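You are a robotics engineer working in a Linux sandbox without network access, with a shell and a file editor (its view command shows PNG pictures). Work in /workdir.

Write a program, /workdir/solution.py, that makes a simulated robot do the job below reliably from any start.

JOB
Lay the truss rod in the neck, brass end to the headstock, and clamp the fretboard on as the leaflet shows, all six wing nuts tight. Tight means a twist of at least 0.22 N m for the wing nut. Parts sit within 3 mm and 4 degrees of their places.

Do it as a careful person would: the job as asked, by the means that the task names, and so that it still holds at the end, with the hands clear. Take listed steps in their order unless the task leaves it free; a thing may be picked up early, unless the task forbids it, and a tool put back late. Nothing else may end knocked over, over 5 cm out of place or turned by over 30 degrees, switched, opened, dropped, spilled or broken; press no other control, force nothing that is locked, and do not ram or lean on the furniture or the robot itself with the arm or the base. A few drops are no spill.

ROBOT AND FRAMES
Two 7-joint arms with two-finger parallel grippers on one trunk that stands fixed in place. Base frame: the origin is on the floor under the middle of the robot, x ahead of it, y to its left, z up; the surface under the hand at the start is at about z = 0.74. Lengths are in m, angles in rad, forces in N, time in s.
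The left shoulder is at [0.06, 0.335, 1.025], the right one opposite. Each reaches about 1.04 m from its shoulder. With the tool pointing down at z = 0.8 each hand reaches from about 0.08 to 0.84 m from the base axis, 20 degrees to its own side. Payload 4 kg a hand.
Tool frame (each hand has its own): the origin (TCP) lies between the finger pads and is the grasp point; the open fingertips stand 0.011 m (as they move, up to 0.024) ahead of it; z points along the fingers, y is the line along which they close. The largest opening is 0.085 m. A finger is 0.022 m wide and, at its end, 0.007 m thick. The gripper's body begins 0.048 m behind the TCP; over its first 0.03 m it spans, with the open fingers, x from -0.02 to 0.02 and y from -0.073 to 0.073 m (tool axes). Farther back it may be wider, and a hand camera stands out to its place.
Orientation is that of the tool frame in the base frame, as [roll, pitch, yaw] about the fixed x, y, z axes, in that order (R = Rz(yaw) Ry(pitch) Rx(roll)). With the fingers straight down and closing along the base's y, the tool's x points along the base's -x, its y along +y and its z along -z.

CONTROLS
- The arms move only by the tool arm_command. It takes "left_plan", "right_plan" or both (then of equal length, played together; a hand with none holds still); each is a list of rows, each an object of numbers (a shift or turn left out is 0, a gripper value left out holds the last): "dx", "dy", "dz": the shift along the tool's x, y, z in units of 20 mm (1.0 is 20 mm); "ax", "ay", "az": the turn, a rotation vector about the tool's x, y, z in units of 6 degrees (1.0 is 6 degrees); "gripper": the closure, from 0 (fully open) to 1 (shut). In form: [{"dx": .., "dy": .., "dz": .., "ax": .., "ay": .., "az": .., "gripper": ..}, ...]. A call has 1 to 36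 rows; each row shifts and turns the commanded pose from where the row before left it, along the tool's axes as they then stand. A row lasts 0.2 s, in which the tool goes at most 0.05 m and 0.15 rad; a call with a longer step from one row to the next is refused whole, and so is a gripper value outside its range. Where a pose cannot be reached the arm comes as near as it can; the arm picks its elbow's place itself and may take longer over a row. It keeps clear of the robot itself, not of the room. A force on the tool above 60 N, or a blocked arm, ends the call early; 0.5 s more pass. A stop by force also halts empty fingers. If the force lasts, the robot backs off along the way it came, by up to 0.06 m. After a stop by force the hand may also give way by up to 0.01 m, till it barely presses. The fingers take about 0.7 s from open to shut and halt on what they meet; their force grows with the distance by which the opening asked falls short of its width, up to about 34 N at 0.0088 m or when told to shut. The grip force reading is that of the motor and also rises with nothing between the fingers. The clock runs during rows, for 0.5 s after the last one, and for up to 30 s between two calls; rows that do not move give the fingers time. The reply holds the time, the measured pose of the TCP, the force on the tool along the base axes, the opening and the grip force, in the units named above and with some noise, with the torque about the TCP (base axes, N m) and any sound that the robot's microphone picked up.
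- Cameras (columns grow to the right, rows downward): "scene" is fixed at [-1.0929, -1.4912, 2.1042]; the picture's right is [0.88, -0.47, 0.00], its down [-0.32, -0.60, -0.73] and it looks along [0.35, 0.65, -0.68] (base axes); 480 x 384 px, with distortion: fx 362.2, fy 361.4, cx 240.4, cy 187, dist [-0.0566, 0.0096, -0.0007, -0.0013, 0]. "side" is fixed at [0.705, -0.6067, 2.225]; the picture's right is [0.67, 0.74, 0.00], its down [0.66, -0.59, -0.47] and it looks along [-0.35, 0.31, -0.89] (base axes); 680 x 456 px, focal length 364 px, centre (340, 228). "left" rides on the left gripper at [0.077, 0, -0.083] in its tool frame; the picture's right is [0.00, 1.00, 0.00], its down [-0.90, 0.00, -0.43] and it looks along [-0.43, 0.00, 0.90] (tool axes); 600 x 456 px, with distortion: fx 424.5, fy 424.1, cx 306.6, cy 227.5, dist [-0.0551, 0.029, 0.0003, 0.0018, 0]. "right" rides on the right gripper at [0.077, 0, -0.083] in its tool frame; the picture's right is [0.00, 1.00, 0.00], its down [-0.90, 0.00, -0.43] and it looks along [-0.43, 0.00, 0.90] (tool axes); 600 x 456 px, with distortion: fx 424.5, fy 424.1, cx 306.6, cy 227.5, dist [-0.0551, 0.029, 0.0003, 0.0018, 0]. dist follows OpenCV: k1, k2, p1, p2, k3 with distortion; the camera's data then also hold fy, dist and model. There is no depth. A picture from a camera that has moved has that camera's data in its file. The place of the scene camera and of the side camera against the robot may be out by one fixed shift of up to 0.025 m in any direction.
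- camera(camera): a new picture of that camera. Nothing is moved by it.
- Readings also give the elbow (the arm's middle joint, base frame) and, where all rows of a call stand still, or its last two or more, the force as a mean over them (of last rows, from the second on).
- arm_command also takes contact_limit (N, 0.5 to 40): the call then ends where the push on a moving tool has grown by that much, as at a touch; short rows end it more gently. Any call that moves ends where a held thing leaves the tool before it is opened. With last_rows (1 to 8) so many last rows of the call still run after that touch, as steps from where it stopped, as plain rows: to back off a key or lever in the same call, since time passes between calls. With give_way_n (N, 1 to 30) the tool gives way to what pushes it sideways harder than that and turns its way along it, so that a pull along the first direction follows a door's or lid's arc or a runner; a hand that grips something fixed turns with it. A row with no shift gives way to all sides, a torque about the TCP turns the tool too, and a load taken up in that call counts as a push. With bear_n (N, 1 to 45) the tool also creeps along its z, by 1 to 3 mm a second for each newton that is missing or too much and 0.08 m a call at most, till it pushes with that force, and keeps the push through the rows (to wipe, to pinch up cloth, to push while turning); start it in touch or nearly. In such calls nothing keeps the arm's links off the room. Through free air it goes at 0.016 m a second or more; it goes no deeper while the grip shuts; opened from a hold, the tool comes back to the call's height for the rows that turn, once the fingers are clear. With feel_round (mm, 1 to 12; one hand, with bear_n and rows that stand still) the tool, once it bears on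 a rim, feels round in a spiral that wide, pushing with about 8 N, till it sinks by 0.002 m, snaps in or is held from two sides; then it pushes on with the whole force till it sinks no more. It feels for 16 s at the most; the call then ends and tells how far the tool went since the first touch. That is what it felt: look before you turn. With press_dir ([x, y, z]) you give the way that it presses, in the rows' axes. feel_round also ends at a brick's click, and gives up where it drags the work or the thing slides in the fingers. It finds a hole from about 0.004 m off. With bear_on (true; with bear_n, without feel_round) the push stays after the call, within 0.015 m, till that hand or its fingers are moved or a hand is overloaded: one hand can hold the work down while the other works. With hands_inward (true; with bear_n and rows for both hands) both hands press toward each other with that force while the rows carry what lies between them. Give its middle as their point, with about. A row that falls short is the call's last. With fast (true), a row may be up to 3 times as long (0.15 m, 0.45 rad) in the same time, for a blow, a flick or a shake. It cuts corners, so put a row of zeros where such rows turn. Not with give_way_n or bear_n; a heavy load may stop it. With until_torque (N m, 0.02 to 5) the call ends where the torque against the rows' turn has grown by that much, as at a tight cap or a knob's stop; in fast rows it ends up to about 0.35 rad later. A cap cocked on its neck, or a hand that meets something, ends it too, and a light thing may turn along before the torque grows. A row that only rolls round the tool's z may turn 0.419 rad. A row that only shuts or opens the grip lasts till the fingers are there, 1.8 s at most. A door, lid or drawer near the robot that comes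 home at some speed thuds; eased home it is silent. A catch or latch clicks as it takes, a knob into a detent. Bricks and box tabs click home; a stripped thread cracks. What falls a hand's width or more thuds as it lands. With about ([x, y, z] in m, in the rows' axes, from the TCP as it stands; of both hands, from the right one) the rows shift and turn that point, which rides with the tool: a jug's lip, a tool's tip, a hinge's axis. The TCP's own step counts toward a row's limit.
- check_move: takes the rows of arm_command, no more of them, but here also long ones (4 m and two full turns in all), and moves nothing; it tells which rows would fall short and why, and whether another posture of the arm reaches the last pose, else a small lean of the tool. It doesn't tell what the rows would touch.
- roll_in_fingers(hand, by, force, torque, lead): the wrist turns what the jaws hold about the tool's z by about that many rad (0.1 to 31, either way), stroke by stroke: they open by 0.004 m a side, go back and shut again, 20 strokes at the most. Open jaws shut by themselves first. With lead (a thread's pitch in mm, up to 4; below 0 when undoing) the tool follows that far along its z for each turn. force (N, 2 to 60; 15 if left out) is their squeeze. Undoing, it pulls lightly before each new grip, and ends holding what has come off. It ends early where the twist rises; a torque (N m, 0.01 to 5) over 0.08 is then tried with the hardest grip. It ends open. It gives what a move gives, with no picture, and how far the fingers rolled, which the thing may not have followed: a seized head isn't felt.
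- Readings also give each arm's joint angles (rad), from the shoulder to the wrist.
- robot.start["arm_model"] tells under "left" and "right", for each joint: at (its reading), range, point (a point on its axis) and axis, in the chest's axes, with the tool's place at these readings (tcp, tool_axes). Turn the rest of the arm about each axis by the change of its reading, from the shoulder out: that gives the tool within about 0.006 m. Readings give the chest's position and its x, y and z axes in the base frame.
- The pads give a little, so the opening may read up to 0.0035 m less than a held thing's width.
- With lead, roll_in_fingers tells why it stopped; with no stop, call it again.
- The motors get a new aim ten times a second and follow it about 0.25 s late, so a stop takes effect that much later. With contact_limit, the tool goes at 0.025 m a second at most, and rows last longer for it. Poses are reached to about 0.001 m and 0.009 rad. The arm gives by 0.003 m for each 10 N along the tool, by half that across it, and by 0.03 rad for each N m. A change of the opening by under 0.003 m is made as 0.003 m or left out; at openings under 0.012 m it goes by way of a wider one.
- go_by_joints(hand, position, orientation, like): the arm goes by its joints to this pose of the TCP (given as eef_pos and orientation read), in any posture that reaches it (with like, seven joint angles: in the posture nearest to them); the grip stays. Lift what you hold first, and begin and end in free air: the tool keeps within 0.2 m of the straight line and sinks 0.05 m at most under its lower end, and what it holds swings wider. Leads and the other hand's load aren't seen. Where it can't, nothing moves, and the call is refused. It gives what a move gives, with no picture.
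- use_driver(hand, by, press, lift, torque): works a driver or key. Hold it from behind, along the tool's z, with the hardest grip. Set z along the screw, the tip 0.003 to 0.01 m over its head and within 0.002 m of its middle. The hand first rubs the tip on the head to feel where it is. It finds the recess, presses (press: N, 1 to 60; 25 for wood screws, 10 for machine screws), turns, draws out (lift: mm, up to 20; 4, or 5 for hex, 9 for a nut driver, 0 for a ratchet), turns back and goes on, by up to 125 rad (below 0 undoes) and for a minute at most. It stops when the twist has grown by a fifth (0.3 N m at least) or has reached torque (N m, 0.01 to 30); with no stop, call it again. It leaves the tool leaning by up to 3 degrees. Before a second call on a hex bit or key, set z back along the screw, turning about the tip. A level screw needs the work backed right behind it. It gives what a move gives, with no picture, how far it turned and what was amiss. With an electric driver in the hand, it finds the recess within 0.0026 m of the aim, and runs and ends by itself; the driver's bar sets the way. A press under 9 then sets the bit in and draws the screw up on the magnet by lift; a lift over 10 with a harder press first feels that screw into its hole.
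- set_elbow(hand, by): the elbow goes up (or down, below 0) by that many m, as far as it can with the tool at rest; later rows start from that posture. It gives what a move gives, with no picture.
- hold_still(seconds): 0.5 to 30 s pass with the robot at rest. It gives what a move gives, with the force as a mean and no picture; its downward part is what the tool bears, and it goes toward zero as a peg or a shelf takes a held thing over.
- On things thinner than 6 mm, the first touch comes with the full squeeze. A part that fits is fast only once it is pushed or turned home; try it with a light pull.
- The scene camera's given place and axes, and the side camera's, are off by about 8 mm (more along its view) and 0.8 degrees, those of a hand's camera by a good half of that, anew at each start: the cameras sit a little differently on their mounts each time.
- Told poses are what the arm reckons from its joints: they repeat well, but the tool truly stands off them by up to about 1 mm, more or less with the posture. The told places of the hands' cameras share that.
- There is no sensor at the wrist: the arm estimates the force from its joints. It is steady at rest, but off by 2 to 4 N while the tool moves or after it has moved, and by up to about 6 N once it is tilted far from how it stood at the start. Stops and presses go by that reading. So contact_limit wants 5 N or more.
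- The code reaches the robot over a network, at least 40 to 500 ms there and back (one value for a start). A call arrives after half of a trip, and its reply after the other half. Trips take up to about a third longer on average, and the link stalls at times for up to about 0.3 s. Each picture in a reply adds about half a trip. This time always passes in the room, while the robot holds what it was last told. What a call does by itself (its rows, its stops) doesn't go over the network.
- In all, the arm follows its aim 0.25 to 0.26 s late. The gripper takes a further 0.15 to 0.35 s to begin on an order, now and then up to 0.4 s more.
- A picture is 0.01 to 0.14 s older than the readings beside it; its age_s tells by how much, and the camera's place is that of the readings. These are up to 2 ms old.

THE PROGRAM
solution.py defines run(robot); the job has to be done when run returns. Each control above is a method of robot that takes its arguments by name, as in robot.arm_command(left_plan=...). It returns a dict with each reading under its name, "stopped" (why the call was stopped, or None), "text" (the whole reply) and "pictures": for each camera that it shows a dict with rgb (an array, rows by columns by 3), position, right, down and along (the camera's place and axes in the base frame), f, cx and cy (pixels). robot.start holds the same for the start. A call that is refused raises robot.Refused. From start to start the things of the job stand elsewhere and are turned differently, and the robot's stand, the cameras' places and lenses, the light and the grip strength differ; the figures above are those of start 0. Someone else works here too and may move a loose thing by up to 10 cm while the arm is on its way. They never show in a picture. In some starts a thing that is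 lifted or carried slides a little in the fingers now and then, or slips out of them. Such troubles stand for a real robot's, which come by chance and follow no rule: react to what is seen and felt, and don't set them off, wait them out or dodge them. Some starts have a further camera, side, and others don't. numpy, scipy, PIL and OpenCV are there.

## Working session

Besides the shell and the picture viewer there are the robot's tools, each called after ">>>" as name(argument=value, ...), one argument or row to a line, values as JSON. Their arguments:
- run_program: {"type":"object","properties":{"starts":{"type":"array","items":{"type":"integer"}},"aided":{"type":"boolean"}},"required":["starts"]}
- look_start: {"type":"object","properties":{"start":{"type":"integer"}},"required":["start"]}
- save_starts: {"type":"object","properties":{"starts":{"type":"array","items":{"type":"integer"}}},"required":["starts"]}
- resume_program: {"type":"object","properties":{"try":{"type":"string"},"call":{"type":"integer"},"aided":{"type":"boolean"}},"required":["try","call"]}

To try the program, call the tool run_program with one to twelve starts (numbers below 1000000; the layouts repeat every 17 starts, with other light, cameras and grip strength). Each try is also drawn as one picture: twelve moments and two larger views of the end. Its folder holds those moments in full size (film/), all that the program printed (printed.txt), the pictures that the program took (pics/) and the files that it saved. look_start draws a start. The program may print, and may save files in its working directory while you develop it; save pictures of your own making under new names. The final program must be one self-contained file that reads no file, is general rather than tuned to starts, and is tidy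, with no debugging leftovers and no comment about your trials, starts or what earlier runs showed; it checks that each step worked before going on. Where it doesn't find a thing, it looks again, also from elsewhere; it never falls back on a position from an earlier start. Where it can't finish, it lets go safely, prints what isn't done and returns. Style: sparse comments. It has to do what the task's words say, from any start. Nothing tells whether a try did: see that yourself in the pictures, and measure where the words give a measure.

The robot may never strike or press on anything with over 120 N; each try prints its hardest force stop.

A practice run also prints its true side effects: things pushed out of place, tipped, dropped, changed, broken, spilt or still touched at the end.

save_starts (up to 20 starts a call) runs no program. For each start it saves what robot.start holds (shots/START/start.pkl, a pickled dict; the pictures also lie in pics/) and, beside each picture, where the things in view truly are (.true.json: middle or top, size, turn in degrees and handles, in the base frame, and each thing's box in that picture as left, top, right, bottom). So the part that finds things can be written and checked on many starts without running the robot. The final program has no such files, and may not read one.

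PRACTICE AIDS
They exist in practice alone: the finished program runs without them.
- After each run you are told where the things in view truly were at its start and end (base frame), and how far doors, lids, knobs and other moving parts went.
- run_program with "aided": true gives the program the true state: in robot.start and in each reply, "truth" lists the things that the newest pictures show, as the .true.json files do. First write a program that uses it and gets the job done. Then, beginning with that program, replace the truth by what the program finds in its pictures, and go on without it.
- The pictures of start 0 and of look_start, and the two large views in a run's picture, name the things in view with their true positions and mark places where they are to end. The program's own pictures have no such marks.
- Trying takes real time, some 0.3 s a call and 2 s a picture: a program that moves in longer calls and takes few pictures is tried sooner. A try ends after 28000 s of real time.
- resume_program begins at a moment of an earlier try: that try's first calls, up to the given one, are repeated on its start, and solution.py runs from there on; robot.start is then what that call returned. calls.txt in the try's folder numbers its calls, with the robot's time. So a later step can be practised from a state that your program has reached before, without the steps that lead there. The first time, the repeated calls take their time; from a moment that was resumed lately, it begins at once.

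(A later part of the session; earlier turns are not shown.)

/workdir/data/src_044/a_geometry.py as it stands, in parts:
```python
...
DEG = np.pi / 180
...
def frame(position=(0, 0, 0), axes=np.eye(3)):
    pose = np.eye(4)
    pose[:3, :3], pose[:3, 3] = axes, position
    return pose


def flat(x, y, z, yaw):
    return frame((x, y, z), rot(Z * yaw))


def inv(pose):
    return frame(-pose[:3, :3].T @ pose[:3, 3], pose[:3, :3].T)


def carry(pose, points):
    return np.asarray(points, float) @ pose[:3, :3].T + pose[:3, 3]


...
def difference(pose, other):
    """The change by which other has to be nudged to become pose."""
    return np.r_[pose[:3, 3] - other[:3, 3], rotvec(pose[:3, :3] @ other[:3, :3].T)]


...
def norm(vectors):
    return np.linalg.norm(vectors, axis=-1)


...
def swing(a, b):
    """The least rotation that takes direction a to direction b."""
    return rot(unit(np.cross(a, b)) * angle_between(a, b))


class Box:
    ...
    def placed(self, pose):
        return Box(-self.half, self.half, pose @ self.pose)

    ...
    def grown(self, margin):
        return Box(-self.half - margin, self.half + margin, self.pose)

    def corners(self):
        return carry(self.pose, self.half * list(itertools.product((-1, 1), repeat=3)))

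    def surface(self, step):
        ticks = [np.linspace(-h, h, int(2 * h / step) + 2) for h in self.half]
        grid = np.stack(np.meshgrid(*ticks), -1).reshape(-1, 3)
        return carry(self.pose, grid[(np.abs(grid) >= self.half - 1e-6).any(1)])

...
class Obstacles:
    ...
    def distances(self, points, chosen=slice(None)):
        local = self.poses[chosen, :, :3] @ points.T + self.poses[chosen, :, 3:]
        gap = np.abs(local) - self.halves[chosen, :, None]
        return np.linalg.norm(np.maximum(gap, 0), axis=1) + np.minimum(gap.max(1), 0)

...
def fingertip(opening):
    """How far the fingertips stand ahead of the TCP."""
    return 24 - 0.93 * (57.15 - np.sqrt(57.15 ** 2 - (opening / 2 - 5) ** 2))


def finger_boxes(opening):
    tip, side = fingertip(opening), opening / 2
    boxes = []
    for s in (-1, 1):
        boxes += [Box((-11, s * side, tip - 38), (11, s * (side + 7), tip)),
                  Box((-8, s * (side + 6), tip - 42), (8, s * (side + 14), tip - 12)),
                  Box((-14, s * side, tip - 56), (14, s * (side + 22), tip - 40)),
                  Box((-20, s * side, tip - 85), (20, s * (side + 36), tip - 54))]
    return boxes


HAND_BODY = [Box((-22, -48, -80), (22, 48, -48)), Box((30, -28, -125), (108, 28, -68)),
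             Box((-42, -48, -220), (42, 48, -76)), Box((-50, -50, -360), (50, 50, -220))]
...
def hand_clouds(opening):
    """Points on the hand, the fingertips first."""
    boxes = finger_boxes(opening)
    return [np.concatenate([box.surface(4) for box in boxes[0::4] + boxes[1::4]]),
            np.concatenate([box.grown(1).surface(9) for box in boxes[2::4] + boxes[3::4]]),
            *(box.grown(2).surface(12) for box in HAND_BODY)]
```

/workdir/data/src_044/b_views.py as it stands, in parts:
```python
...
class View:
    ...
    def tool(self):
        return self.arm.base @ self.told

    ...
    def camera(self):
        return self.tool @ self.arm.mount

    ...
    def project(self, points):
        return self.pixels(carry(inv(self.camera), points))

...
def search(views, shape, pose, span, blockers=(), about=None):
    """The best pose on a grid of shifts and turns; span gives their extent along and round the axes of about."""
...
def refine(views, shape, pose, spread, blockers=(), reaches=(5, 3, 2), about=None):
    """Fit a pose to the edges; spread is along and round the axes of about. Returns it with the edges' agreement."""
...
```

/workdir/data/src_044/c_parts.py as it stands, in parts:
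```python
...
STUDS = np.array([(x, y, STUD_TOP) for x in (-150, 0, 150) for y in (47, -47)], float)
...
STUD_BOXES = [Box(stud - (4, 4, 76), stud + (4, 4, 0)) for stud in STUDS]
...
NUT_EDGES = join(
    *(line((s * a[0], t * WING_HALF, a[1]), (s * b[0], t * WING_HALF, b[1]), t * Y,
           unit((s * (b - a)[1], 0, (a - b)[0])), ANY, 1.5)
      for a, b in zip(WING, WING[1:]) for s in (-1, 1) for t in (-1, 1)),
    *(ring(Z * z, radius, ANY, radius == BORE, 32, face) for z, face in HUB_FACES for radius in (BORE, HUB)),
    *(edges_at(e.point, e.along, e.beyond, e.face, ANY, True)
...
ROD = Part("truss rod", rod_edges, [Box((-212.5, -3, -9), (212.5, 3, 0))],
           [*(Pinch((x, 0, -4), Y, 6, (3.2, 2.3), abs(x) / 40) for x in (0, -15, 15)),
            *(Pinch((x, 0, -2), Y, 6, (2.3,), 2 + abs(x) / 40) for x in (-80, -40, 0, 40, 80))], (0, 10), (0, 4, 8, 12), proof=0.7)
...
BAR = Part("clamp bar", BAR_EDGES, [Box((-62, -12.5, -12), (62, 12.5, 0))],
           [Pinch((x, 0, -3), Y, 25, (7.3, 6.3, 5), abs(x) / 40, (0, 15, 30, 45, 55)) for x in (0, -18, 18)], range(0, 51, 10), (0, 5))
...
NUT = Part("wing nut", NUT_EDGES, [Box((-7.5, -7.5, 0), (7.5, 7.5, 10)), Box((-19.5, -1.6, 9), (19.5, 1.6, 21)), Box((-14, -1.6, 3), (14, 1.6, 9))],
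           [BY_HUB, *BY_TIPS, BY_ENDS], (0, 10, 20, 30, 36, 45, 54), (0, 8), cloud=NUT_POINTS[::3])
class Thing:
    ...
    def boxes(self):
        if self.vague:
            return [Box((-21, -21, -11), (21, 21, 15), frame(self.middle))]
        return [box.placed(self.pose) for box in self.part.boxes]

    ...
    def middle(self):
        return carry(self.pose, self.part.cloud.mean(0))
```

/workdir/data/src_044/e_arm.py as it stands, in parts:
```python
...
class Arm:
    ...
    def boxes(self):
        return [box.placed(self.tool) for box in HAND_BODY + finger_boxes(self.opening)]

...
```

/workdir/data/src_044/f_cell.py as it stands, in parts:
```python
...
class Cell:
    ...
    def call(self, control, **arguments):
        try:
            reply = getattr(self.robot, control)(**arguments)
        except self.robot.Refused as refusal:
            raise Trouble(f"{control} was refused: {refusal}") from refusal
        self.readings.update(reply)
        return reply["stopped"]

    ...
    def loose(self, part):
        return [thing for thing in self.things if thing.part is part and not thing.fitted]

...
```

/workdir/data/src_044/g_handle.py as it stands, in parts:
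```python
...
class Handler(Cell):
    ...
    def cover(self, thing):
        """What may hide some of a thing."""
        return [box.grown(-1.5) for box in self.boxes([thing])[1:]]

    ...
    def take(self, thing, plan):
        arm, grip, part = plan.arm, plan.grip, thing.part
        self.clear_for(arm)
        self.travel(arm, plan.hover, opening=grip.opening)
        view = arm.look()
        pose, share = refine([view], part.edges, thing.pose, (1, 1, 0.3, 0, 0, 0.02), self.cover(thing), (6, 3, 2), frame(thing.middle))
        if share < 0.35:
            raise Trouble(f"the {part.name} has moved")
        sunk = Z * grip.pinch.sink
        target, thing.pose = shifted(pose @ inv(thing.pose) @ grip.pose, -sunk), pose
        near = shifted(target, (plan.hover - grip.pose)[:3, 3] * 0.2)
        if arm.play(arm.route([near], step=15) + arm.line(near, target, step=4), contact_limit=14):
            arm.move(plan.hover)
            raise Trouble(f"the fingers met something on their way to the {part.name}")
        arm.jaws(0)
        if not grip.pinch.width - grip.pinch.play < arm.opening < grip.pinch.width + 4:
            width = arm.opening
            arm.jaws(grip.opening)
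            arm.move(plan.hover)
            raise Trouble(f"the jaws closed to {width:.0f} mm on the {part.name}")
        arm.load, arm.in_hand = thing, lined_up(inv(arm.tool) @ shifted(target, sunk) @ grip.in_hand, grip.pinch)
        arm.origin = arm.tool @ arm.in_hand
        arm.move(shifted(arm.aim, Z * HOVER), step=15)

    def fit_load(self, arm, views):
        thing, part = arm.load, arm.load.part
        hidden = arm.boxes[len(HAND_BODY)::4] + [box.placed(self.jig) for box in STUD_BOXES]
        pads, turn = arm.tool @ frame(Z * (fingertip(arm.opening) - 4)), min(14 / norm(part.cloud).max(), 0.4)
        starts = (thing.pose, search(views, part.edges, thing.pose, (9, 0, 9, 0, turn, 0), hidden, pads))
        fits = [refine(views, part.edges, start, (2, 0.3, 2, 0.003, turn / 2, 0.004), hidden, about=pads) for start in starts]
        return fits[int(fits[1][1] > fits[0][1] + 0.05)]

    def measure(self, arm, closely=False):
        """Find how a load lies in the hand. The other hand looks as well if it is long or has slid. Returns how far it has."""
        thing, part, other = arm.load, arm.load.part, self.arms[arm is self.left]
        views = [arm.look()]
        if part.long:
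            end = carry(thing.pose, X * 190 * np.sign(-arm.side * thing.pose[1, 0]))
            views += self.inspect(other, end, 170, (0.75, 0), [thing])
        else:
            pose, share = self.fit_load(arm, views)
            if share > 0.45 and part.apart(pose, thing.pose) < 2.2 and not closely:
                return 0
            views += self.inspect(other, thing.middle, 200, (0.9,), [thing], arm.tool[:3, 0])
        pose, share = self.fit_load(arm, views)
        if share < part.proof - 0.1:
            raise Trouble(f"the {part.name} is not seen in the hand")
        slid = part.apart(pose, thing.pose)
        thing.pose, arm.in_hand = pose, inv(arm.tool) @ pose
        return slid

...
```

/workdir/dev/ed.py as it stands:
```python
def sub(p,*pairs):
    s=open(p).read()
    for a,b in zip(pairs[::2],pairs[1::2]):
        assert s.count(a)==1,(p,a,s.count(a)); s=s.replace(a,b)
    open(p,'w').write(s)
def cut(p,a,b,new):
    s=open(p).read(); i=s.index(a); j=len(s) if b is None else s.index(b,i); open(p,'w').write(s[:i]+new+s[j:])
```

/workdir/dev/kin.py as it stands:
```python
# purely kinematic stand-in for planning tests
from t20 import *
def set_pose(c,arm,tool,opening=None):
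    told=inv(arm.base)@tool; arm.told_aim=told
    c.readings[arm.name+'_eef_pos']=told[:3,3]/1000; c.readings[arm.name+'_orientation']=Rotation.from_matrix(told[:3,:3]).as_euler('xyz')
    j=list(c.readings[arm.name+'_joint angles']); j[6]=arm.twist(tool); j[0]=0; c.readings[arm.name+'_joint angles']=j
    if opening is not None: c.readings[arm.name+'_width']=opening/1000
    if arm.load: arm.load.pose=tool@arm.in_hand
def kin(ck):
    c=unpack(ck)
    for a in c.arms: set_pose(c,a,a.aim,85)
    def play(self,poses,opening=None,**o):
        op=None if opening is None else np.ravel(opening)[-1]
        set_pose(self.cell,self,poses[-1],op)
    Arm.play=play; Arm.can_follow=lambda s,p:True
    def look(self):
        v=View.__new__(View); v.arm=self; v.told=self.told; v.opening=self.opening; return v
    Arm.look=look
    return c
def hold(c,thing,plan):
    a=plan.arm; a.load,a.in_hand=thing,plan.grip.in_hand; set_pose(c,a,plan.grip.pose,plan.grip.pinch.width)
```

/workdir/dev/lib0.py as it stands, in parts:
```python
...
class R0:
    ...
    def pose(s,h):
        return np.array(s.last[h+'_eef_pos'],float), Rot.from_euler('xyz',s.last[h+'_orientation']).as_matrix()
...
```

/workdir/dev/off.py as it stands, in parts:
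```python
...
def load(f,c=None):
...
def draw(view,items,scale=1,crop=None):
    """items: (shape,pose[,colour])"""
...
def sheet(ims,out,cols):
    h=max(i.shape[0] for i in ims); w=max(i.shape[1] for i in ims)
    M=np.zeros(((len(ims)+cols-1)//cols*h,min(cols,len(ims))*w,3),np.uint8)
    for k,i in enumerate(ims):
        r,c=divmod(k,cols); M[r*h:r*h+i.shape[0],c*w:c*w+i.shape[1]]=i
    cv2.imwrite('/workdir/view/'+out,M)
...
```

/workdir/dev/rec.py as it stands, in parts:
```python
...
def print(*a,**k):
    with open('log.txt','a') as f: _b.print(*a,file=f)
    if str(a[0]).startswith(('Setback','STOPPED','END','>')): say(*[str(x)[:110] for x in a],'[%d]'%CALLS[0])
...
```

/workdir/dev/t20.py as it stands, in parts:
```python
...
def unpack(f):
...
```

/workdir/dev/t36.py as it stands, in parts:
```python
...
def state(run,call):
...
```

```bash
cd /workdir; sed -n 670,682p runs/044_start35/calls.txt | cut -c1-250; ls runs/044_start35 | head -5; ls runs/044_start35/film runs/044_start35/pics | head -40; cat dev/vs.py; python3 - <<'E'
import sys; sys.path.insert(0,'dev')
from t36 import *
c,vs=state('044_start35',673)
for t in c.things: print(t.part.name,t.middle.round(),t.fitted)
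print(c.jig[:3,3])
E
```

```text
670 1293.1 s camera
671 1293.4 s check_move
672 1296.0 s arm_command
673 1296.1 s camera
674 1298.0 s check_move
675 1301.6 s arm_command
676 1301.7 s check_move
677 1308.1 s arm_command
678 1309.3 s arm_command
679 1310.9 s arm_command
680 1312.3 s arm_command
681 1313.9 s arm_command
682 1314.0 s check_move
calls.txt
ck_00.pkl
ck_01.pkl
ck_02.pkl
ck_03.pkl
runs/044_start35/film:
00_0s.png
01_49s.png
02_129s.png
03_208s.png
04_343s.png
05_545s.png
06_840s.png
07_1039s.png
08_1283s.png
09_1590s.png
10_2063s.png
11_2500s.png

runs/044_start35/pics:
000_left.json
000_left.png
000_right.json
000_right.png
000_scene.json
000_scene.png
000_side.json
000_side.png
007_left.json
007_left.png
010_left.json
010_left.png
016_right.json
016_right.png
020_right.json
020_right.png
024_right.json
024_right.png
027_right.json
027_right.png
031_right.json
031_right.png
034_right.json
034_right.png
038_right.json
# usage: vs.py run out.png cols scale call[:x,y,z,half]...   (point in the jig frame)
import os; os.chdir('/workdir')
from off import *
run,out,cols,scale=sys.argv[1],sys.argv[2],int(sys.argv[3]),float(sys.argv[4])
run=glob.glob(f'runs/{run}*')[0] if not os.path.isdir(run) else run
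items=sys.argv[5:] or [os.path.basename(f)[1:5] for f in sorted(glob.glob(run+'/v*.pkl'))]
ims=[]
P={p.name:p for p in sol.__dict__.values() if isinstance(p,Part)}
for it in items:
    mark=it.endswith('+'); it=it.rstrip('+')
    n,*crop=it.split(':'); c,vs,d=load(f'{run}/v{int(n):04d}.pkl')
    cr=None
    if crop:
        a=[float(x) for x in crop[0].split(',')]; cr=(carry(d['jig'],a[:3]),a[3])
    things=[(P[k].edges,p) for k,p,f in d['things']] if mark else []
    im=draw(vs[0],things,scale,cr).copy(); cv2.putText(im,n,(4,16),0,.55,(0,255,255),2); ims.append(im)
sheet(ims,out,cols); print(items)
truss rod [556. 115. 783.] True
fretboard [556. 101. 790.] True
caul [556. 105. 805.] True
clamp bar [556. 105. 823.] True
clamp bar [557. 255. 823.] True
clamp bar [556. -45. 823.] True
pin [544. -90. 792.] True
pin [569. 300. 792.] True
wing nut [509. -45. 839.] True
nut board [ 538. -256.  746.] False
wing nut [ 588. -413.  751.] False
wing nut [603. -45. 839.] True
wing nut [ 382. -386.  751.] False
wing nut [395.  75. 751.] False
wing nut [ 376. -127.  749.] False
[556.27 105.24 787.19]
```

```bash
cd /workdir; cp solution.py data/solution_044.py; cat > solution.py <<'E'
import numpy as np
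def run(robot):
    r=robot.hold_still(seconds=1)
    print(r['text'][:1500])
    for c in ('scene','side','left','right'):
        try: robot.camera(camera=c)
        except Exception as e: print(e)
E
```

```text
(no output)
```

>>> resume_program(
  try="044_start35",
  call=677,
)

```text
start 35: the program ran to its end; ended at 1310 s after 5 calls; force stops 0; side effects: fb bar0 is still touched; picture: runs/045_start35/film.png
truly, at the start (base frame, m): blue truss rod middle [0.75, 0.329, 0.745], turned -89.0 degrees; slotted rosewood fretboard middle [0.679, 0.37, 0.76], turned -89.0 degrees; long maple caul middle [0.682, -0.139, 0.752], turned -91.0 degrees; brass locating pin middle [0.58, -0.224, 0.766], turned -86.0 degrees; brass locating pin middle [0.584, -0.28, 0.766], turned -86.0 degrees; red clamp bar middle [0.757, 0.01, 0.746], turned 0.0 degrees; red clamp bar middle [0.773, -0.173, 0.746], turned 179.0 degrees; red clamp bar middle [0.781, -0.378, 0.746], turned 164.0 degrees; wing nut middle [0.587, -0.412, 0.748], turned -131.0 degrees; wing nut middle [0.387, -0.269, 0.748], turned 166.0 degrees; wing nut middle [0.516, -0.24, 0.757], turned 133.0 degrees; wing nut middle [0.747, -0.063, 0.75], turned 80.0 degrees; wing nut middle [0.919, -0.142, 0.748], turned -78.0 degrees; neck clamping jig middle [0.557, 0.19, 0.79], turned -90.0 degrees; wing nut board middle [0.534, -0.256, 0.75], turned -86.0 degrees; fretboard rest middle [0.679, 0.37, 0.748], turned -89.0 degrees
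truly, at the end (base frame, m): slotted rosewood fretboard middle [0.557, 0.105, 0.791], turned -90.0 degrees; long maple caul middle [0.557, 0.105, 0.806], turned -90.0 degrees; red clamp bar middle [0.557, -0.045, 0.824], turned -89.0 degrees; red clamp bar middle [0.557, 0.105, 0.824], turned 90.0 degrees; red clamp bar middle [0.558, 0.255, 0.824], turned 90.0 degrees; wing nut middle [0.587, -0.412, 0.748], turned -131.0 degrees; wing nut middle [0.38, -0.386, 0.748], turned -76.0 degrees; wing nut middle [0.39, -0.129, 0.748], turned 155.0 degrees; wing nut board middle [0.534, -0.256, 0.75], turned -86.0 degrees; short tone bar middle [0.432, -0.608, 0.747], turned 2.0 degrees; long tone bar middle [0.442, -0.652, 0.747], turned -1.0 degrees; red-marked cross brace middle [0.497, -0.698, 0.747], turned 0.0 degrees; neck clamping jig middle [0.556, 0.19, 0.79], turned -90.0 degrees
t: 1309.7
left_eef_pos: [0.4098, -0.0725, 0.7886]
left_orientation: [-3.11, -0.941, -1.948]
left_ft_force: [-8.5, 15.0, 4.7]
left_mean force: [-8.46, 15.06, 4.73]
left_ft_torque: [-0.52, -0.78, 1.32]
left_width: 0.0507
left_grip_force: 2.9
left_joint angles: [0.405, 0.97, 0.061, 1.792, -1.36, 1.028, 2.712]
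left_elbow: [0.3809, 0.1981, 1.262]
right_eef_pos: [0.4285, -0.5603, 0.9904]
right_orientation: [-3.141, 0.0, -0.501]
right_ft_force: [-1.4, -0.2, -0.6]
right_mean force: [-1.43, -0.2, -0.61]
right_ft_torque: [0.06, -0.22, 0.19]
right_width: 0.0852
right_grip_force: 0.1
right_joint angles: [0.243, 0.613, 1.323, 1.642, -0.604, 1.37, 0.663]
right_elbow: [0.3018, -0.28, 1.3659]
chest position: [-0.0003, 0.0002, 1.0248]
chest axes: [[1.0, 0.0, 0.0003], [0.0, 1.0, -0.0004], [-0.0003, 0.0004, 1.0]]
```

```bash
cd /workdir; cp data/solution_044.py solution.py; ls runs/045_start35/pics; python3 - <<'E'
import sys; sys.path.insert(0,'dev')
from t36 import *
c,vs=state('044_start35',673)
arm=c.left
told=frame((409.8,-72.5,788.6),Rotation.from_euler('xyz',[-3.11,-0.941,-1.948]).as_matrix()); tool=arm.base@told
print(tool)
B=c.boxes(); O=Obstacles(B)
for j,cl in enumerate(hand_clouds(51)):
    d=O.distances(carry(tool,cl)); i=d.min(1).argmin(); print(j,d.min().round(1),i,B[i].pose[:3,3],B[i].half,cl[d[i].argmin()])
for t in c.things:
    if t.part is BAR: print(carry(inv(tool),t.boxes[0].corners()).round())
print(carry(inv(tool),carry(c.jig,STUDS)).round())
ims=[cv2.imread(f) for f in sorted(glob.glob('runs/045_start35/pics/*.png'))[-4:]]
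sheet(ims,'a.png',2)
E
```

```text
738_scene.json
738_scene.png
739_side.json
739_side.png
740_left.json
740_left.png
741_right.json
741_right.png
[[ -0.22  -0.94  -0.27 409.6 ]
 [ -0.55   0.35  -0.76 -72.16]
 [  0.81  -0.02  -0.59 788.97]
 [  0.     0.     0.     1.  ]]
0 27.7 0 [750.     0.   669.85] [ 550.   1000.     69.85] [-11.    32.5   20.46]
1 5.4 23 [556.04 -44.75 823.19] [62.  12.5  6. ] [-12.6  -62.5  -65.54]
2 16.0 23 [556.04 -44.75 823.19] [62.  12.5  6. ] [-14.4 -50.  -73. ]
3 49.7 23 [556.04 -44.75 823.19] [62.  12.5  6. ] [ 28. -30. -66.]
4 16.1 23 [556.04 -44.75 823.19] [62.  12.5  6. ] [-11. -50. -74.]
5 35.4 10 [509.27 105.32 802.69] [ 4.  4. 38.] [ -52.    -28.89 -218.  ]
[[ -86.  -23. -165.]
 [ -76.  -23. -172.]
 [-100.  -14. -184.]
 [ -90.  -15. -191.]
 [-113. -139. -198.]
 [-103. -140. -205.]
 [-127. -131. -217.]
 [-117. -131. -224.]]
[[-168.   29. -279.]
 [-159.   28. -287.]
 [-182.   37. -299.]
 [-172.   37. -306.]
 [-195.  -88. -313.]
 [-185.  -88. -320.]
 [-209.  -79. -332.]
 [-199.  -79. -339.]]
[[  -4.  -75.  -51.]
 [   6.  -75.  -58.]
 [ -17.  -66.  -70.]
 [  -8.  -66.  -77.]
 [ -31. -191.  -84.]
 [ -21. -191.  -91.]
 [ -44. -182. -103.]
 [ -35. -183. -110.]]
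[[   5.  -85.  -78.]
 [ -15. -173. -103.]
 [ -77.  -33. -193.]
 [ -97. -121. -218.]
 [-159.   18. -307.]
 [-180.  -70. -332.]]
```

View /workdir/view/a.png

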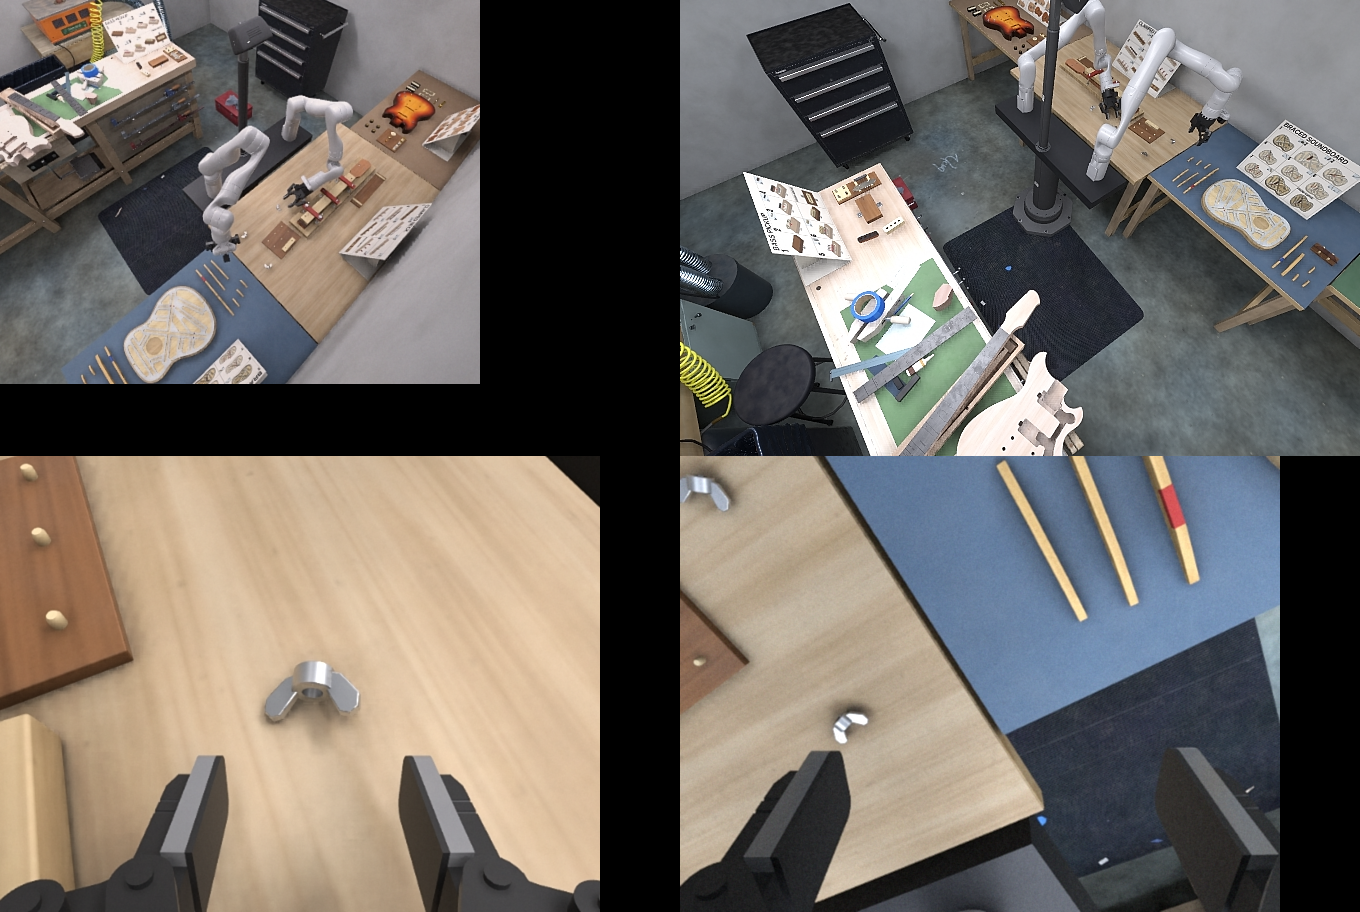

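```bash
cd /workdir; ls runs/044_start35/v0{45,46,51,55,56,98,99}*.pkl; cat > dev/t48.py <<'E'
# hover views: run call...
from t36 import *
run=sys.argv[1]; ims=[]
for n in sys.argv[2:]:
    c,vs=state(run,int(n)); v=vs[-1]
    t=min(c.loose(NUT),key=lambda t:norm(t.middle-v.tool[:3,3]))
    pose,sh=refine([v],NUT.edges,t.pose,(1,1,.3,0,0,.02),c.cover(t),(6,3,2),frame(t.middle))
    print(n,v.call,'share %.2f'%sh,difference(pose,t.pose)*[1,1,1,57,57,57],'roll %.1f'%(np.arcsin(t.pose[2,0])/DEG),t.pose[:3,3])
    ims+=[draw(v,[(NUT_EDGES,p)],2,(t.middle,80)) for p in (t.pose,pose)]
sheet(ims,'a.png',4)
E
python3 dev/t48.py 044_start35 373 461 517 560 990 834
```

```text
runs/044_start35/v0452.pkl
runs/044_start35/v0455.pkl
runs/044_start35/v0460.pkl
runs/044_start35/v0512.pkl
runs/044_start35/v0517.pkl
runs/044_start35/v0552.pkl
runs/044_start35/v0555.pkl
runs/044_start35/v0560.pkl
runs/044_start35/v0567.pkl
runs/044_start35/v0982.pkl
runs/044_start35/v0985.pkl
runs/044_start35/v0990.pkl
373 373 share 0.85 [ 0.72 -1.84 -0.18  0.    0.   -0.15] roll 20.4 [392.41  84.75 748.13]
461 460 share 0.80 [ 1.2  -1.55 -0.14 -0.   -0.   -0.21] roll 21.0 [393.56  86.18 748.15]
517 517 share 0.27 [ 0.28  0.17  0.01 -0.    0.   -0.28] roll 21.2 [394.62  85.09 748.13]
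560 560 share 0.34 [ 0.44  0.22 -0.    0.   -0.   -0.24] roll 21.1 [394.54  85.37 748.19]
990 990 share 0.87 [ 1.1  -1.65 -0.16 -0.    0.   -0.11] roll 20.9 [394.74  84.85 748.12]
834 834 share 0.87 [-1.19  0.71 -0.08 -0.    0.   -0.4 ] roll 16.6 [ 377.75 -134.64  748.34]
```

View /workdir/view/a.png

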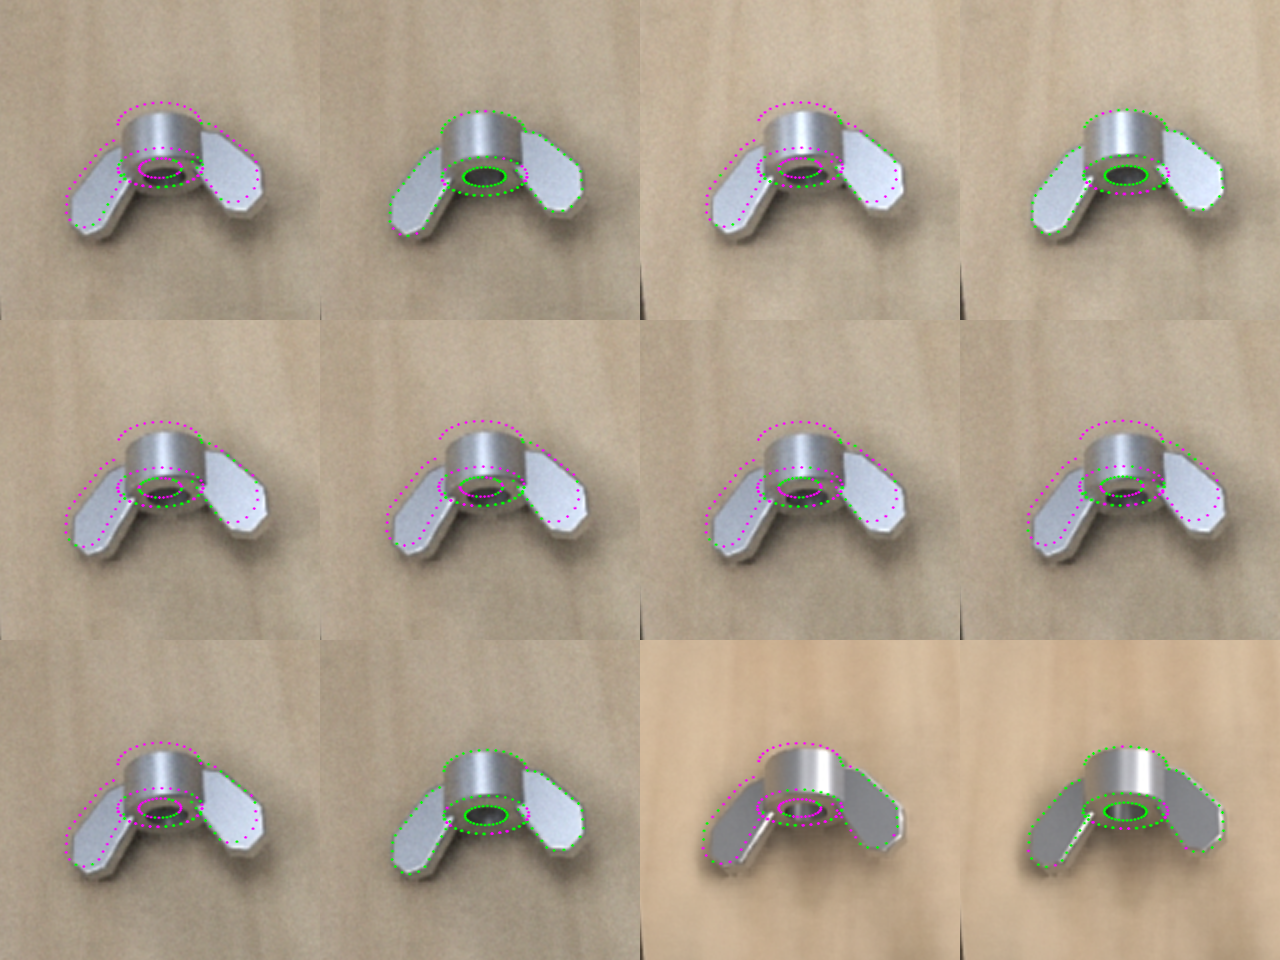

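```bash
cd /workdir; cat dev/gstat.py; python3 dev/gstat.py 042 043 044; for s in 26 34 36 39 42 43; do echo == $s; grep -B3 "^Setback" runs/044_start$s/log.txt | grep -v "^--\|stock\|##" | sed 's/; the commanded.*//' | cut -c1-200; done
```

```text
import glob,re,sys
from collections import defaultdict,Counter
S=defaultdict(Counter); bad=[]
for f in sorted(sum((glob.glob('runs/%s_start*/log.txt'%p) for p in sys.argv[1:]),[])):
    L=open(f).read().split('\n')
    for i,l in enumerate(L):
        m=re.search(r'take wing nut \[(.*?)\] yaw (\S+) tilt (\S+) (\w+): width (\d+)( ROUGH)? open \d+ lean (\d+)',l)
        if not m: continue
        z=float(m[1].split()[2]); res='ok'
        for n in L[i+1:i+8]:
            if 'take ' in n or n.startswith('##'): break
            if n.startswith('Setback'): res=re.sub(r'\d+','N',n[9:40]); break
        key=(('rough' if m[6] else m[5]),'lean>=30' if int(m[7])>=30 else 'lean<30','board' if z>753 and float(m[3])>45 else 'bench')
        S[key][res]+=1
        if res!='ok' and 'moved' not in res: bad.append((f[5:16],l[:8].strip(),key,res))
for k in sorted(S): print(k,dict(S[k]))
('17', 'lean<30', 'bench') {'ok': 175, 'a wing nut has slid in the fing': 1, 'the wing nut has moved.': 2, 'the wing nut slipped out of the': 2}
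('17', 'lean<30', 'board') {'ok': 1}
('17', 'lean>=30', 'bench') {'ok': 1}
('18', 'lean<30', 'bench') {'ok': 36, 'the jaws closed to N mm on the': 1, 'the wing nut slipped out of the': 2}
('18', 'lean<30', 'board') {'ok': 8}
('18', 'lean>=30', 'bench') {'ok': 4, 'the jaws closed to N mm on the': 9}
('18', 'lean>=30', 'board') {'ok': 4}
('38', 'lean>=30', 'bench') {'ok': 85, 'the wing nut slipped out of the': 10, 'the jaws closed to N mm on the ': 4, 'the wing nut has moved.': 2, 'the left hand was stopped on it': 1, 'the jaws closed to N mm on the': 1}
('38', 'lean>=30', 'board') {'the jaws closed to N mm on the': 1, 'ok': 2, 'the jaws closed to N mm on the ': 1}
('39', 'lean<30', 'bench') {'ok': 24, 'the jaws closed to N mm on the ': 1}
('39', 'lean<30', 'board') {'the jaws closed to N mm on the': 1}
('39', 'lean>=30', 'bench') {'ok': 78, 'the wing nut slipped out of the': 7, 'the jaws closed to N mm on the ': 1, 'the wing nut is not where it wa': 2, 'the wing nut has moved.': 2}
('rough', 'lean<30', 'bench') {'ok': 8, 'the wing nut slipped out of the': 2}
('rough', 'lean<30', 'board') {'ok': 7, 'the jaws closed to N mm on the ': 1}
('rough', 'lean>=30', 'bench') {'ok': 5, 'the wing nut slipped out of the': 1}
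('rough', 'lean>=30', 'board') {'ok': 1}
== 26
  [667] take wing nut [395.38  84.73 748.02] yaw 1.1 tilt 90.0 right: width 38 open 50 lean 54 twist 1.2 stretch 378 cost 2.6 -> goal tilt 0 lean 36 twist 0.7
     got width 38.4
   [677] stopped: stopped in row 7 (right hand): the held thing left the tool
Setback: the wing nut slipped out of the fingers.
== 34
  [58] take truss rod [773.5  375.61 748.25] yaw 90.5 tilt 0.0 left: width 6 open 18 lean 0 twist 1.6 stretch 716 cost 1.2 -> goal tilt 0 lean 0 twist 1.2
     got width 5.9
   [73] in hand, 3 views: share 0.54 slid 0.8 [-0.1  0.3  0.1 -0.   0.   0.1]
Setback: the truss rod is not seen in the hand.
  [457] take wing nut [394.45  83.35 748.2 ] yaw 5.6 tilt 90.0 right: width 38 open 50 lean 54 twist 1.3 stretch 397 cost 2.6 -> goal tilt 0 lean 36 twist 0.7
     got width 38.1
   [467] stopped: stopped in row 1 (right hand): the held thing left the tool
Setback: the wing nut slipped out of the fingers.
  [625] take wing nut [ 760.71 -259.62  748.41] yaw 2.1 tilt 90.0 right: width 39 open 51 lean 30 twist -1.4 stretch 714 cost 3.0 -> goal tilt 0 lean 60 twist 1.2
     got width 39.2
   [634] stopped: stopped in row 4 (right hand): the held thing left the tool
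Setback: the wing nut slipped out of the fingers.
   [808] in hand, 1 views: share 0.91 slid 0.9 [-0.2 -0.2  0.1  0.   1.4 -0. ]
   [842] locate wing nut False share 0.00 at [396.  74. 751.] moved 0.0
Setback: the wing nut is not where it was.
== 36
  [400] take wing nut [399.03  84.12 747.91] yaw 0.9 tilt 90.0 right: width 38 open 50 lean 54 twist 1.2 stretch 380 cost 2.7 -> goal tilt 0 lean 36 twist 0.8
     got width 38.4
   [410] stopped: stopped in row 13 (right hand): the held thing left the tool
Setback: the wing nut slipped out of the fingers.
  [448] take wing nut [395.66  46.12 751.93] yaw -165.1 tilt 120.7 left: width 39 ROUGH open 51 lean 10 twist 0.8 stretch 393 cost 1.7 -> goal tilt 90 lean 21 twist -1.9
   [454] stopped: stopped in row 5 (left hand): the held thing left the tool
Setback: the wing nut slipped out of the fingers.
     got width 39.3
  [496] take wing nut [399.25  86.52 748.03] yaw -1.8 tilt 90.0 right: width 38 open 50 lean 54 twist 1.1 stretch 369 cost 2.6 -> goal tilt 0 lean 36 twist 0.8
   [504] stopped: stopped in row 5 (right hand): the held thing left the tool
Setback: the wing nut slipped out of the fingers.
     got width 38.4
  [564] take wing nut [395.63   1.   739.97] yaw 0.0 tilt 0.0 right: width 17 open 29 lean 0 twist -0.8 stretch 478 cost 0.6 -> goal tilt 0 lean 0 twist 0.1
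   [572] stopped: stopped in row 5 (right hand): the held thing left the tool
Setback: the wing nut slipped out of the fingers.
     got width 38.9
  [797] take wing nut [393.02  85.16 748.18] yaw 0.1 tilt 90.0 right: width 38 open 50 lean 54 twist 1.2 stretch 371 cost 2.6 -> goal tilt 0 lean 36 twist 0.7
   [805] stopped: stopped in row 5 (right hand): the held thing left the tool
Setback: the wing nut slipped out of the fingers.
== 39
  [282] take clamp bar [ 888.02 -304.88  751.31] yaw 53.0 tilt 0.0 right: width 25 open 37 lean 40 twist 1.1 stretch 716 cost 2.6 -> goal tilt 0 lean 40 twist -1.1
   [288] stopped: stopped in row 5 (right hand): the held thing left the tool
Setback: the clamp bar slipped out of the fingers.
  [349] take wing nut [376.96 -70.23 748.47] yaw 77.6 tilt 90.0 left: width 39 open 51 lean 0 twist -0.7 stretch 528 cost 0.6 -> goal tilt 90 lean 0 twist 0.9
     got width 38.9
  [369] take wing nut [393.42  84.71 747.96] yaw 1.2 tilt 90.0 right: width 38 open 50 lean 54 twist 1.2 stretch 377 cost 2.7 -> goal tilt 0 lean 36 twist 0.7
Setback: the jaws closed to 0 mm on the wing nut.
  [756] take wing nut [ 577.92 -422.26  748.51] yaw -123.3 tilt 90.0 left: width 39 open 51 lean 54 twist -0.5 stretch 673 cost 2.3 -> goal tilt 0 lean 36 twist 0.6
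   [764] stopped: stopped in row 5 (left hand): the held thing left the tool
Setback: the wing nut slipped out of the fingers.
  [798] take wing nut [ 583.83 -433.17  752.44] yaw 37.6 tilt 120.9 right: width 39 ROUGH open 51 lean 10 twist 2.5 stretch 586 cost 1.9 -> goal tilt 90 lean 21 twist 0.5
     got width 39.3
   [806] stopped: stopped in row 8 (right hand): the held thing left the tool
Setback: the wing nut slipped out of the fingers.
== 42
  [411] take wing nut [419.71  -9.45 748.28] yaw -179.4 tilt 90.0 left: width 38 open 50 lean 54 twist 1.4 stretch 372 cost 2.7 -> goal tilt 0 lean 36 twist 0.9
     got width 38.5
   [422] stopped: stopped in row 4 (left hand): the held thing left the tool
Setback: the wing nut slipped out of the fingers.
     got width 18.0
   [644] stopped: stopped in row 10 (right hand): the held thing left the tool
>  SOUND ['heard: thud']
Setback: the wing nut slipped out of the fingers.
     got width 16.7
  [688] take wing nut [398.18   1.32 740.06] yaw -131.5 tilt 0.0 left: width 17 open 29 lean 0 twist 1.5 stretch 478 cost 0.7 -> goal tilt 0 lean 0 twist -0.2
   [694] stopped: stopped in row 5 (left hand): the held thing left the tool
Setback: the wing nut slipped out of the fingers.
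  [776] take wing nut [ 465.72 -240.16  748.37] yaw 14.2 tilt 90.0 right: width 38 open 50 lean 54 twist 2.2 stretch 511 cost 3.1 -> goal tilt 0 lean 36 twist 0.7
     got width 38.1
   [784] stopped: stopped in row 11 (right hand): the held thing left the tool
Setback: the wing nut slipped out of the fingers.
     got width 16.7
   [841] in hand, 1 views: share 0.82 slid 1.3 [-1.1 -0.4  0.4 -0.   0.3 -0. ]
Setback: no loose wing nut is to be seen.
== 43
  [672] take wing nut [ 839.04 -571.98  748.24] yaw 87.2 tilt 90.0 right: width 39 open 51 lean 30 twist 0.3 stretch 673 cost 2.1 -> goal tilt 90 lean 30 twist -2.6
     got width 38.9
  [692] take wing nut [392.46  84.63 748.14] yaw 1.2 tilt 90.0 right: width 38 open 50 lean 54 twist 1.2 stretch 375 cost 2.7 -> goal tilt 0 lean 36 twist 0.7
Setback: the jaws closed to 13 mm on the wing nut.
```

```bash
cd /workdir; grep -B8 -A3 "not where it was" runs/044_start3[47]/log.txt | cut -c1-220; cat > dev/t49.py <<'E'
from t36 import *
ims=[]
for run in ('044_start34','044_start37'):
    fs=[f for f in sorted(glob.glob('runs/%s/v*.pkl'%run)) if int(f[-8:-4])<=73][-3:]
    c=unpack('runs/%s/ck_00.pkl'%run); vs=[load(f,c)[1][0] for f in fs]; d=pickle.load(open(fs[-1],'rb'))
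    name,ih,tool,op=d['loads']['left']; p0=tool@ih
    pads=tool@frame(Z*(fingertip(op)-4)); hidden=[b.placed(tool) for b in finger_boxes(op)[::4]]+[box.placed(c.jig) for box in STUD_BOXES]; turn=14/212
    for st in (p0,search(vs,ROD.edges,p0,(9,0,9,0,turn,0),hidden,pads),search(vs,ROD.edges,p0,(25,0,0,0,0,0),hidden,pads)):
        p,sh=refine(vs,ROD.edges,st,(2,.3,2,.003,turn/2,.004),hidden,about=pads); print(run,'%.2f'%sh,difference(p,p0)*[1,1,1,57,57,57])
    p,sh=refine(vs,ROD.edges,p0,(2,.3,2,.003,turn/2,.004),hidden,about=pads)
    ims+=[draw(v,[(ROD.edges,p)],2,(carry(p,X*(-205 if k else 205)),110)) for k,v in enumerate(vs)]
sheet(ims,'a.png',3)
E
python3 dev/t49.py
```

```text
runs/044_start34/log.txt-     got width 38.7
runs/044_start34/log.txt-  [775] take wing nut [ 394.34 -135.81  748.32] yaw -179.3 tilt 90.0 left: width 38 open 50 lean 54 twist 1.0 stretch 392 cost 2.5 -> goal tilt 0 lean 36 twist 0.7
runs/044_start34/log.txt-     got width 38.1
runs/044_start34/log.txt-  [797] take wing nut [396.55 -49.69 740.05] yaw -27.6 tilt 0.0 left: width 17 open 29 lean 0 twist -0.4 stretch 514 cost 0.5 -> goal tilt 0 lean 0 twist -0.2
runs/044_start34/log.txt-     got width 16.7
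runs/044_start34/log.txt-   [808] in hand, 1 views: share 0.91 slid 0.9 [-0.2 -0.2  0.1  0.   1.4 -0. ]
runs/044_start34/log.txt-## step 13 run_down call 836 t=1687
runs/044_start34/log.txt-   [842] locate wing nut False share 0.00 at [396.  74. 751.] moved 0.0
runs/044_start34/log.txt:Setback: the wing nut is not where it was.
runs/044_start34/log.txt-   [858] stock boar(561,-261,746) nut(345,17,751)
runs/044_start34/log.txt-  [866] take wing nut [343.37  17.01 740.05] yaw -6.6 tilt 0.0 left: width 17 open 29 lean 0 twist -0.7 stretch 429 cost 0.5 -> goal tilt 0 lean 0 twist -0.1
runs/044_start34/log.txt-     got width 16.7
--
runs/044_start37/log.txt-     got width 25.0
runs/044_start37/log.txt-   [349] in hand, 1 views: share 0.84 slid 1.8 [-0.5  0.4 -0.5 -0.   1.3  0.1]
runs/044_start37/log.txt-   [352] lowered True: off [1.  0.4 0. ] F [-0.4 -2.6  2.6]
runs/044_start37/log.txt-   [359] seated clamp bar True share 1.00 off 1.4 [ 1.2  0.4  0.2 -0.  -0.2  0. ]
runs/044_start37/log.txt-## step 8 run_down call 360 t=680
runs/044_start37/log.txt-  [368] take wing nut [ 399.33 -117.98  748.48] yaw -81.7 tilt 90.0 left: width 39 open 51 lean 36 twist 1.7 stretch 501 cost 2.5 -> goal tilt 0 lean 54 twist 1.2
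runs/044_start37/log.txt-     got width 38.6
runs/044_start37/log.txt-   [390] locate wing nut False share 0.00 at [396. -75. 747.] moved 0.0
runs/044_start37/log.txt:Setback: the wing nut is not where it was.
runs/044_start37/log.txt-   [396] unwound left [ 0.11  0.48  1.    1.64  2.72 -1.26 -2.66] -> [-0.09  0.15 -0.09  1.89  0.03  0.25 -0.01] at [ 633.  335. 1090.]
runs/044_start37/log.txt-   [410] stock boar(523,-309,746) nut(500,-238,751) nut(513,-369,751) nut(786,-191,751) nut(837,-187,751) nut(381,-384,751) nut(325,-99,751)
runs/044_start37/log.txt-  [416] take wing nut [323.43 -97.43 740.1 ] yaw -10.2 tilt 0.0 right: width 17 open 29 lean 0 twist -0.9 stretch 358 cost 0.7 -> goal tilt 0 lean 0 twist -0.0
044_start34 0.54 [-0.24  0.1  -0.02  0.01  0.02 -0.14]
044_start34 0.54 [-0.24  0.08  0.31  0.14  0.01 -0.14]
044_start34 0.54 [-0.24  0.1  -0.02  0.01  0.02 -0.14]
044_start37 0.55 [-0.27  0.6   0.18 -0.88  0.01 -0.02]
044_start37 0.55 [-0.25  0.61  0.46 -0.77  0.01 -0.02]
044_start37 0.55 [-0.27  0.6   0.18 -0.88  0.01 -0.02]
```

View /workdir/view/a.png

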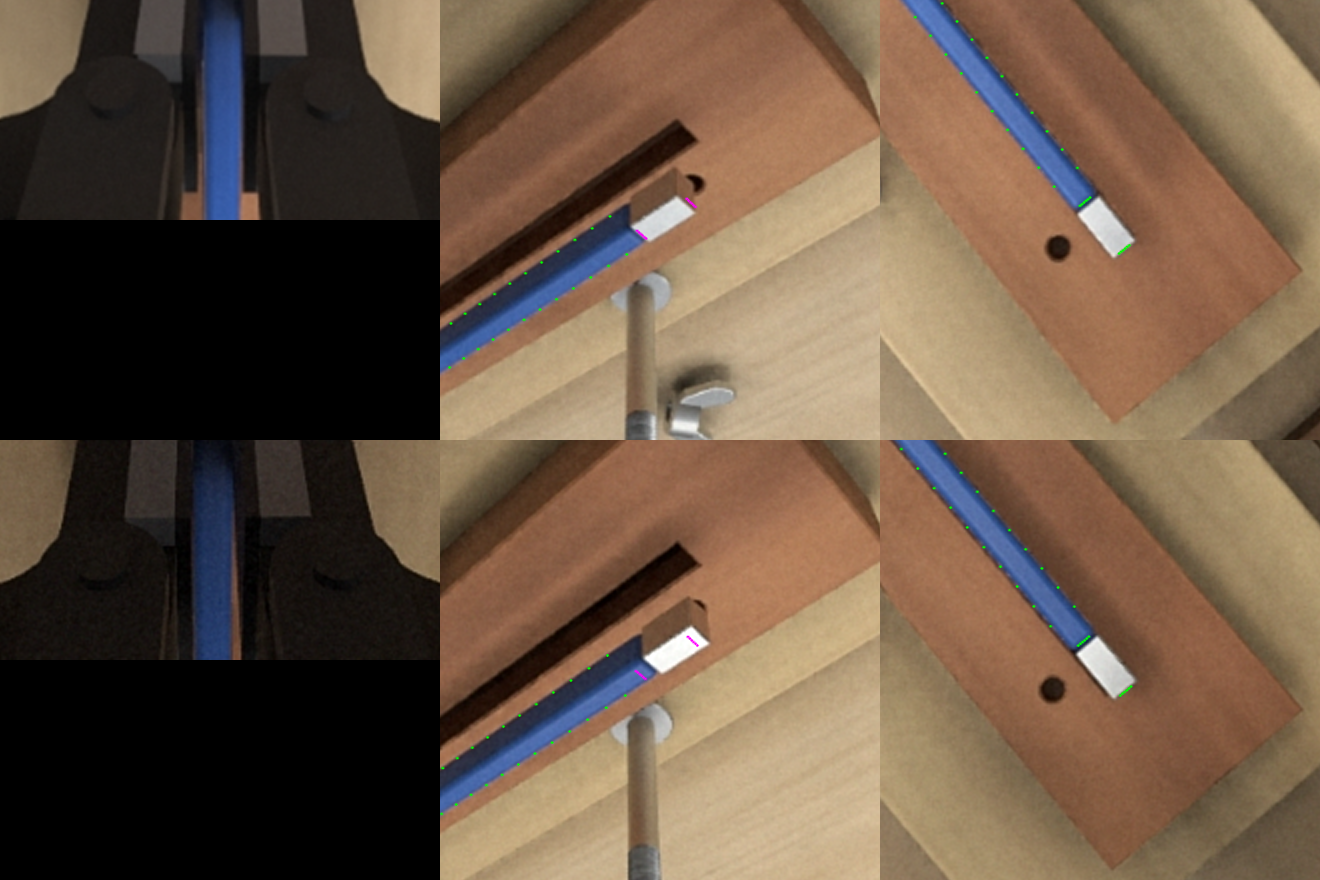

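```bash
cd /workdir; python3 - <<'E'
import sys; sys.path.insert(0,'dev')
from ed import *
cut('src/a_geometry.py','def finger_boxes','HAND_BODY =','''def link(a, b, half):
    """A box round a link of the gripper, between two joints given by their y and z."""
    a, b = np.r_[0, a], np.r_[0, b]
    return Box((-half, -6.5, -5), (half, 6.5, norm(b - a) + 5), frame(a, swing(Z, b - a)))


def finger_boxes(opening):
    """The two pads, then in pairs what lies behind them."""
    tip, side, crank = fingertip(opening), opening / 2, 0.68 - opening / 106
    boxes = [Box((-11, side, tip - 38), (11, side + 7, tip)),
             Box((-8, side + 6, tip - 42), (8, side + 14, tip - 12)),
             Box((-14, side, tip - 56), (14, side + 22, tip - 40)),
             link((13.2, -77.5), (side + 7.5, tip - 44.5), 20),
             link((30.6 + 31.7 * np.cos(crank), 31.7 * np.sin(crank) - 83.5), (side + 25.5, tip - 51), 14)]
    return [box.placed(flat(0, 0, 0, yaw)) for box in boxes for yaw in (0, np.pi)]


''')
sub('src/a_geometry.py','boxes[0::4] + boxes[1::4]','boxes[:4]','box.grown(1).surface(9) for box in boxes[2::4] + boxes[3::4]','box.grown(1).surface(9) for box in boxes[4:]')
sub('src/g_handle.py','arm.boxes[len(HAND_BODY)::4]','arm.boxes[:2]','share < part.proof - 0.1:','share < 0.35:')
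sub('src/e_arm.py','HAND_BODY + finger_boxes(self.opening)','finger_boxes(self.opening) + HAND_BODY')
E
python3 dev/build.py; cat > dev/t50.py <<'E'
from t36 import *
ims=[]
def boxes_on(v,boxes,s=1.3):
    im=cv2.resize(v.rgb[...,::-1].copy(),None,fx=s,fy=s); im=np.uint8(255*(im/255.)**.55)
    for k,b in enumerate(boxes):
        uv=v.project(b.corners())*s
        cv2.polylines(im,[cv2.convexHull(np.int32(uv))],True,[(0,255,0),(0,255,255),(255,255,0),(255,0,255),(0,0,255),(255,128,0)][min(k//2,5)],1)
    return im
for run,n in (('044_start35',148),('044_start35',281),('044_start35',619),('044_start35',245)):
    f=[f for f in sorted(glob.glob('runs/%s/v*.pkl'%run)) if int(f[-8:-4])<=n][-1]
    c,vs,d=load(f); (nm,(name,ih,tool,op)),=d['loads'].items()
    ims.append(boxes_on(vs[0],[b.placed(tool) for b in finger_boxes(op)+HAND_BODY[:1]]))
sheet(ims,'a.png',2)
E
python3 dev/t50.py
```

```text
(no output)
```

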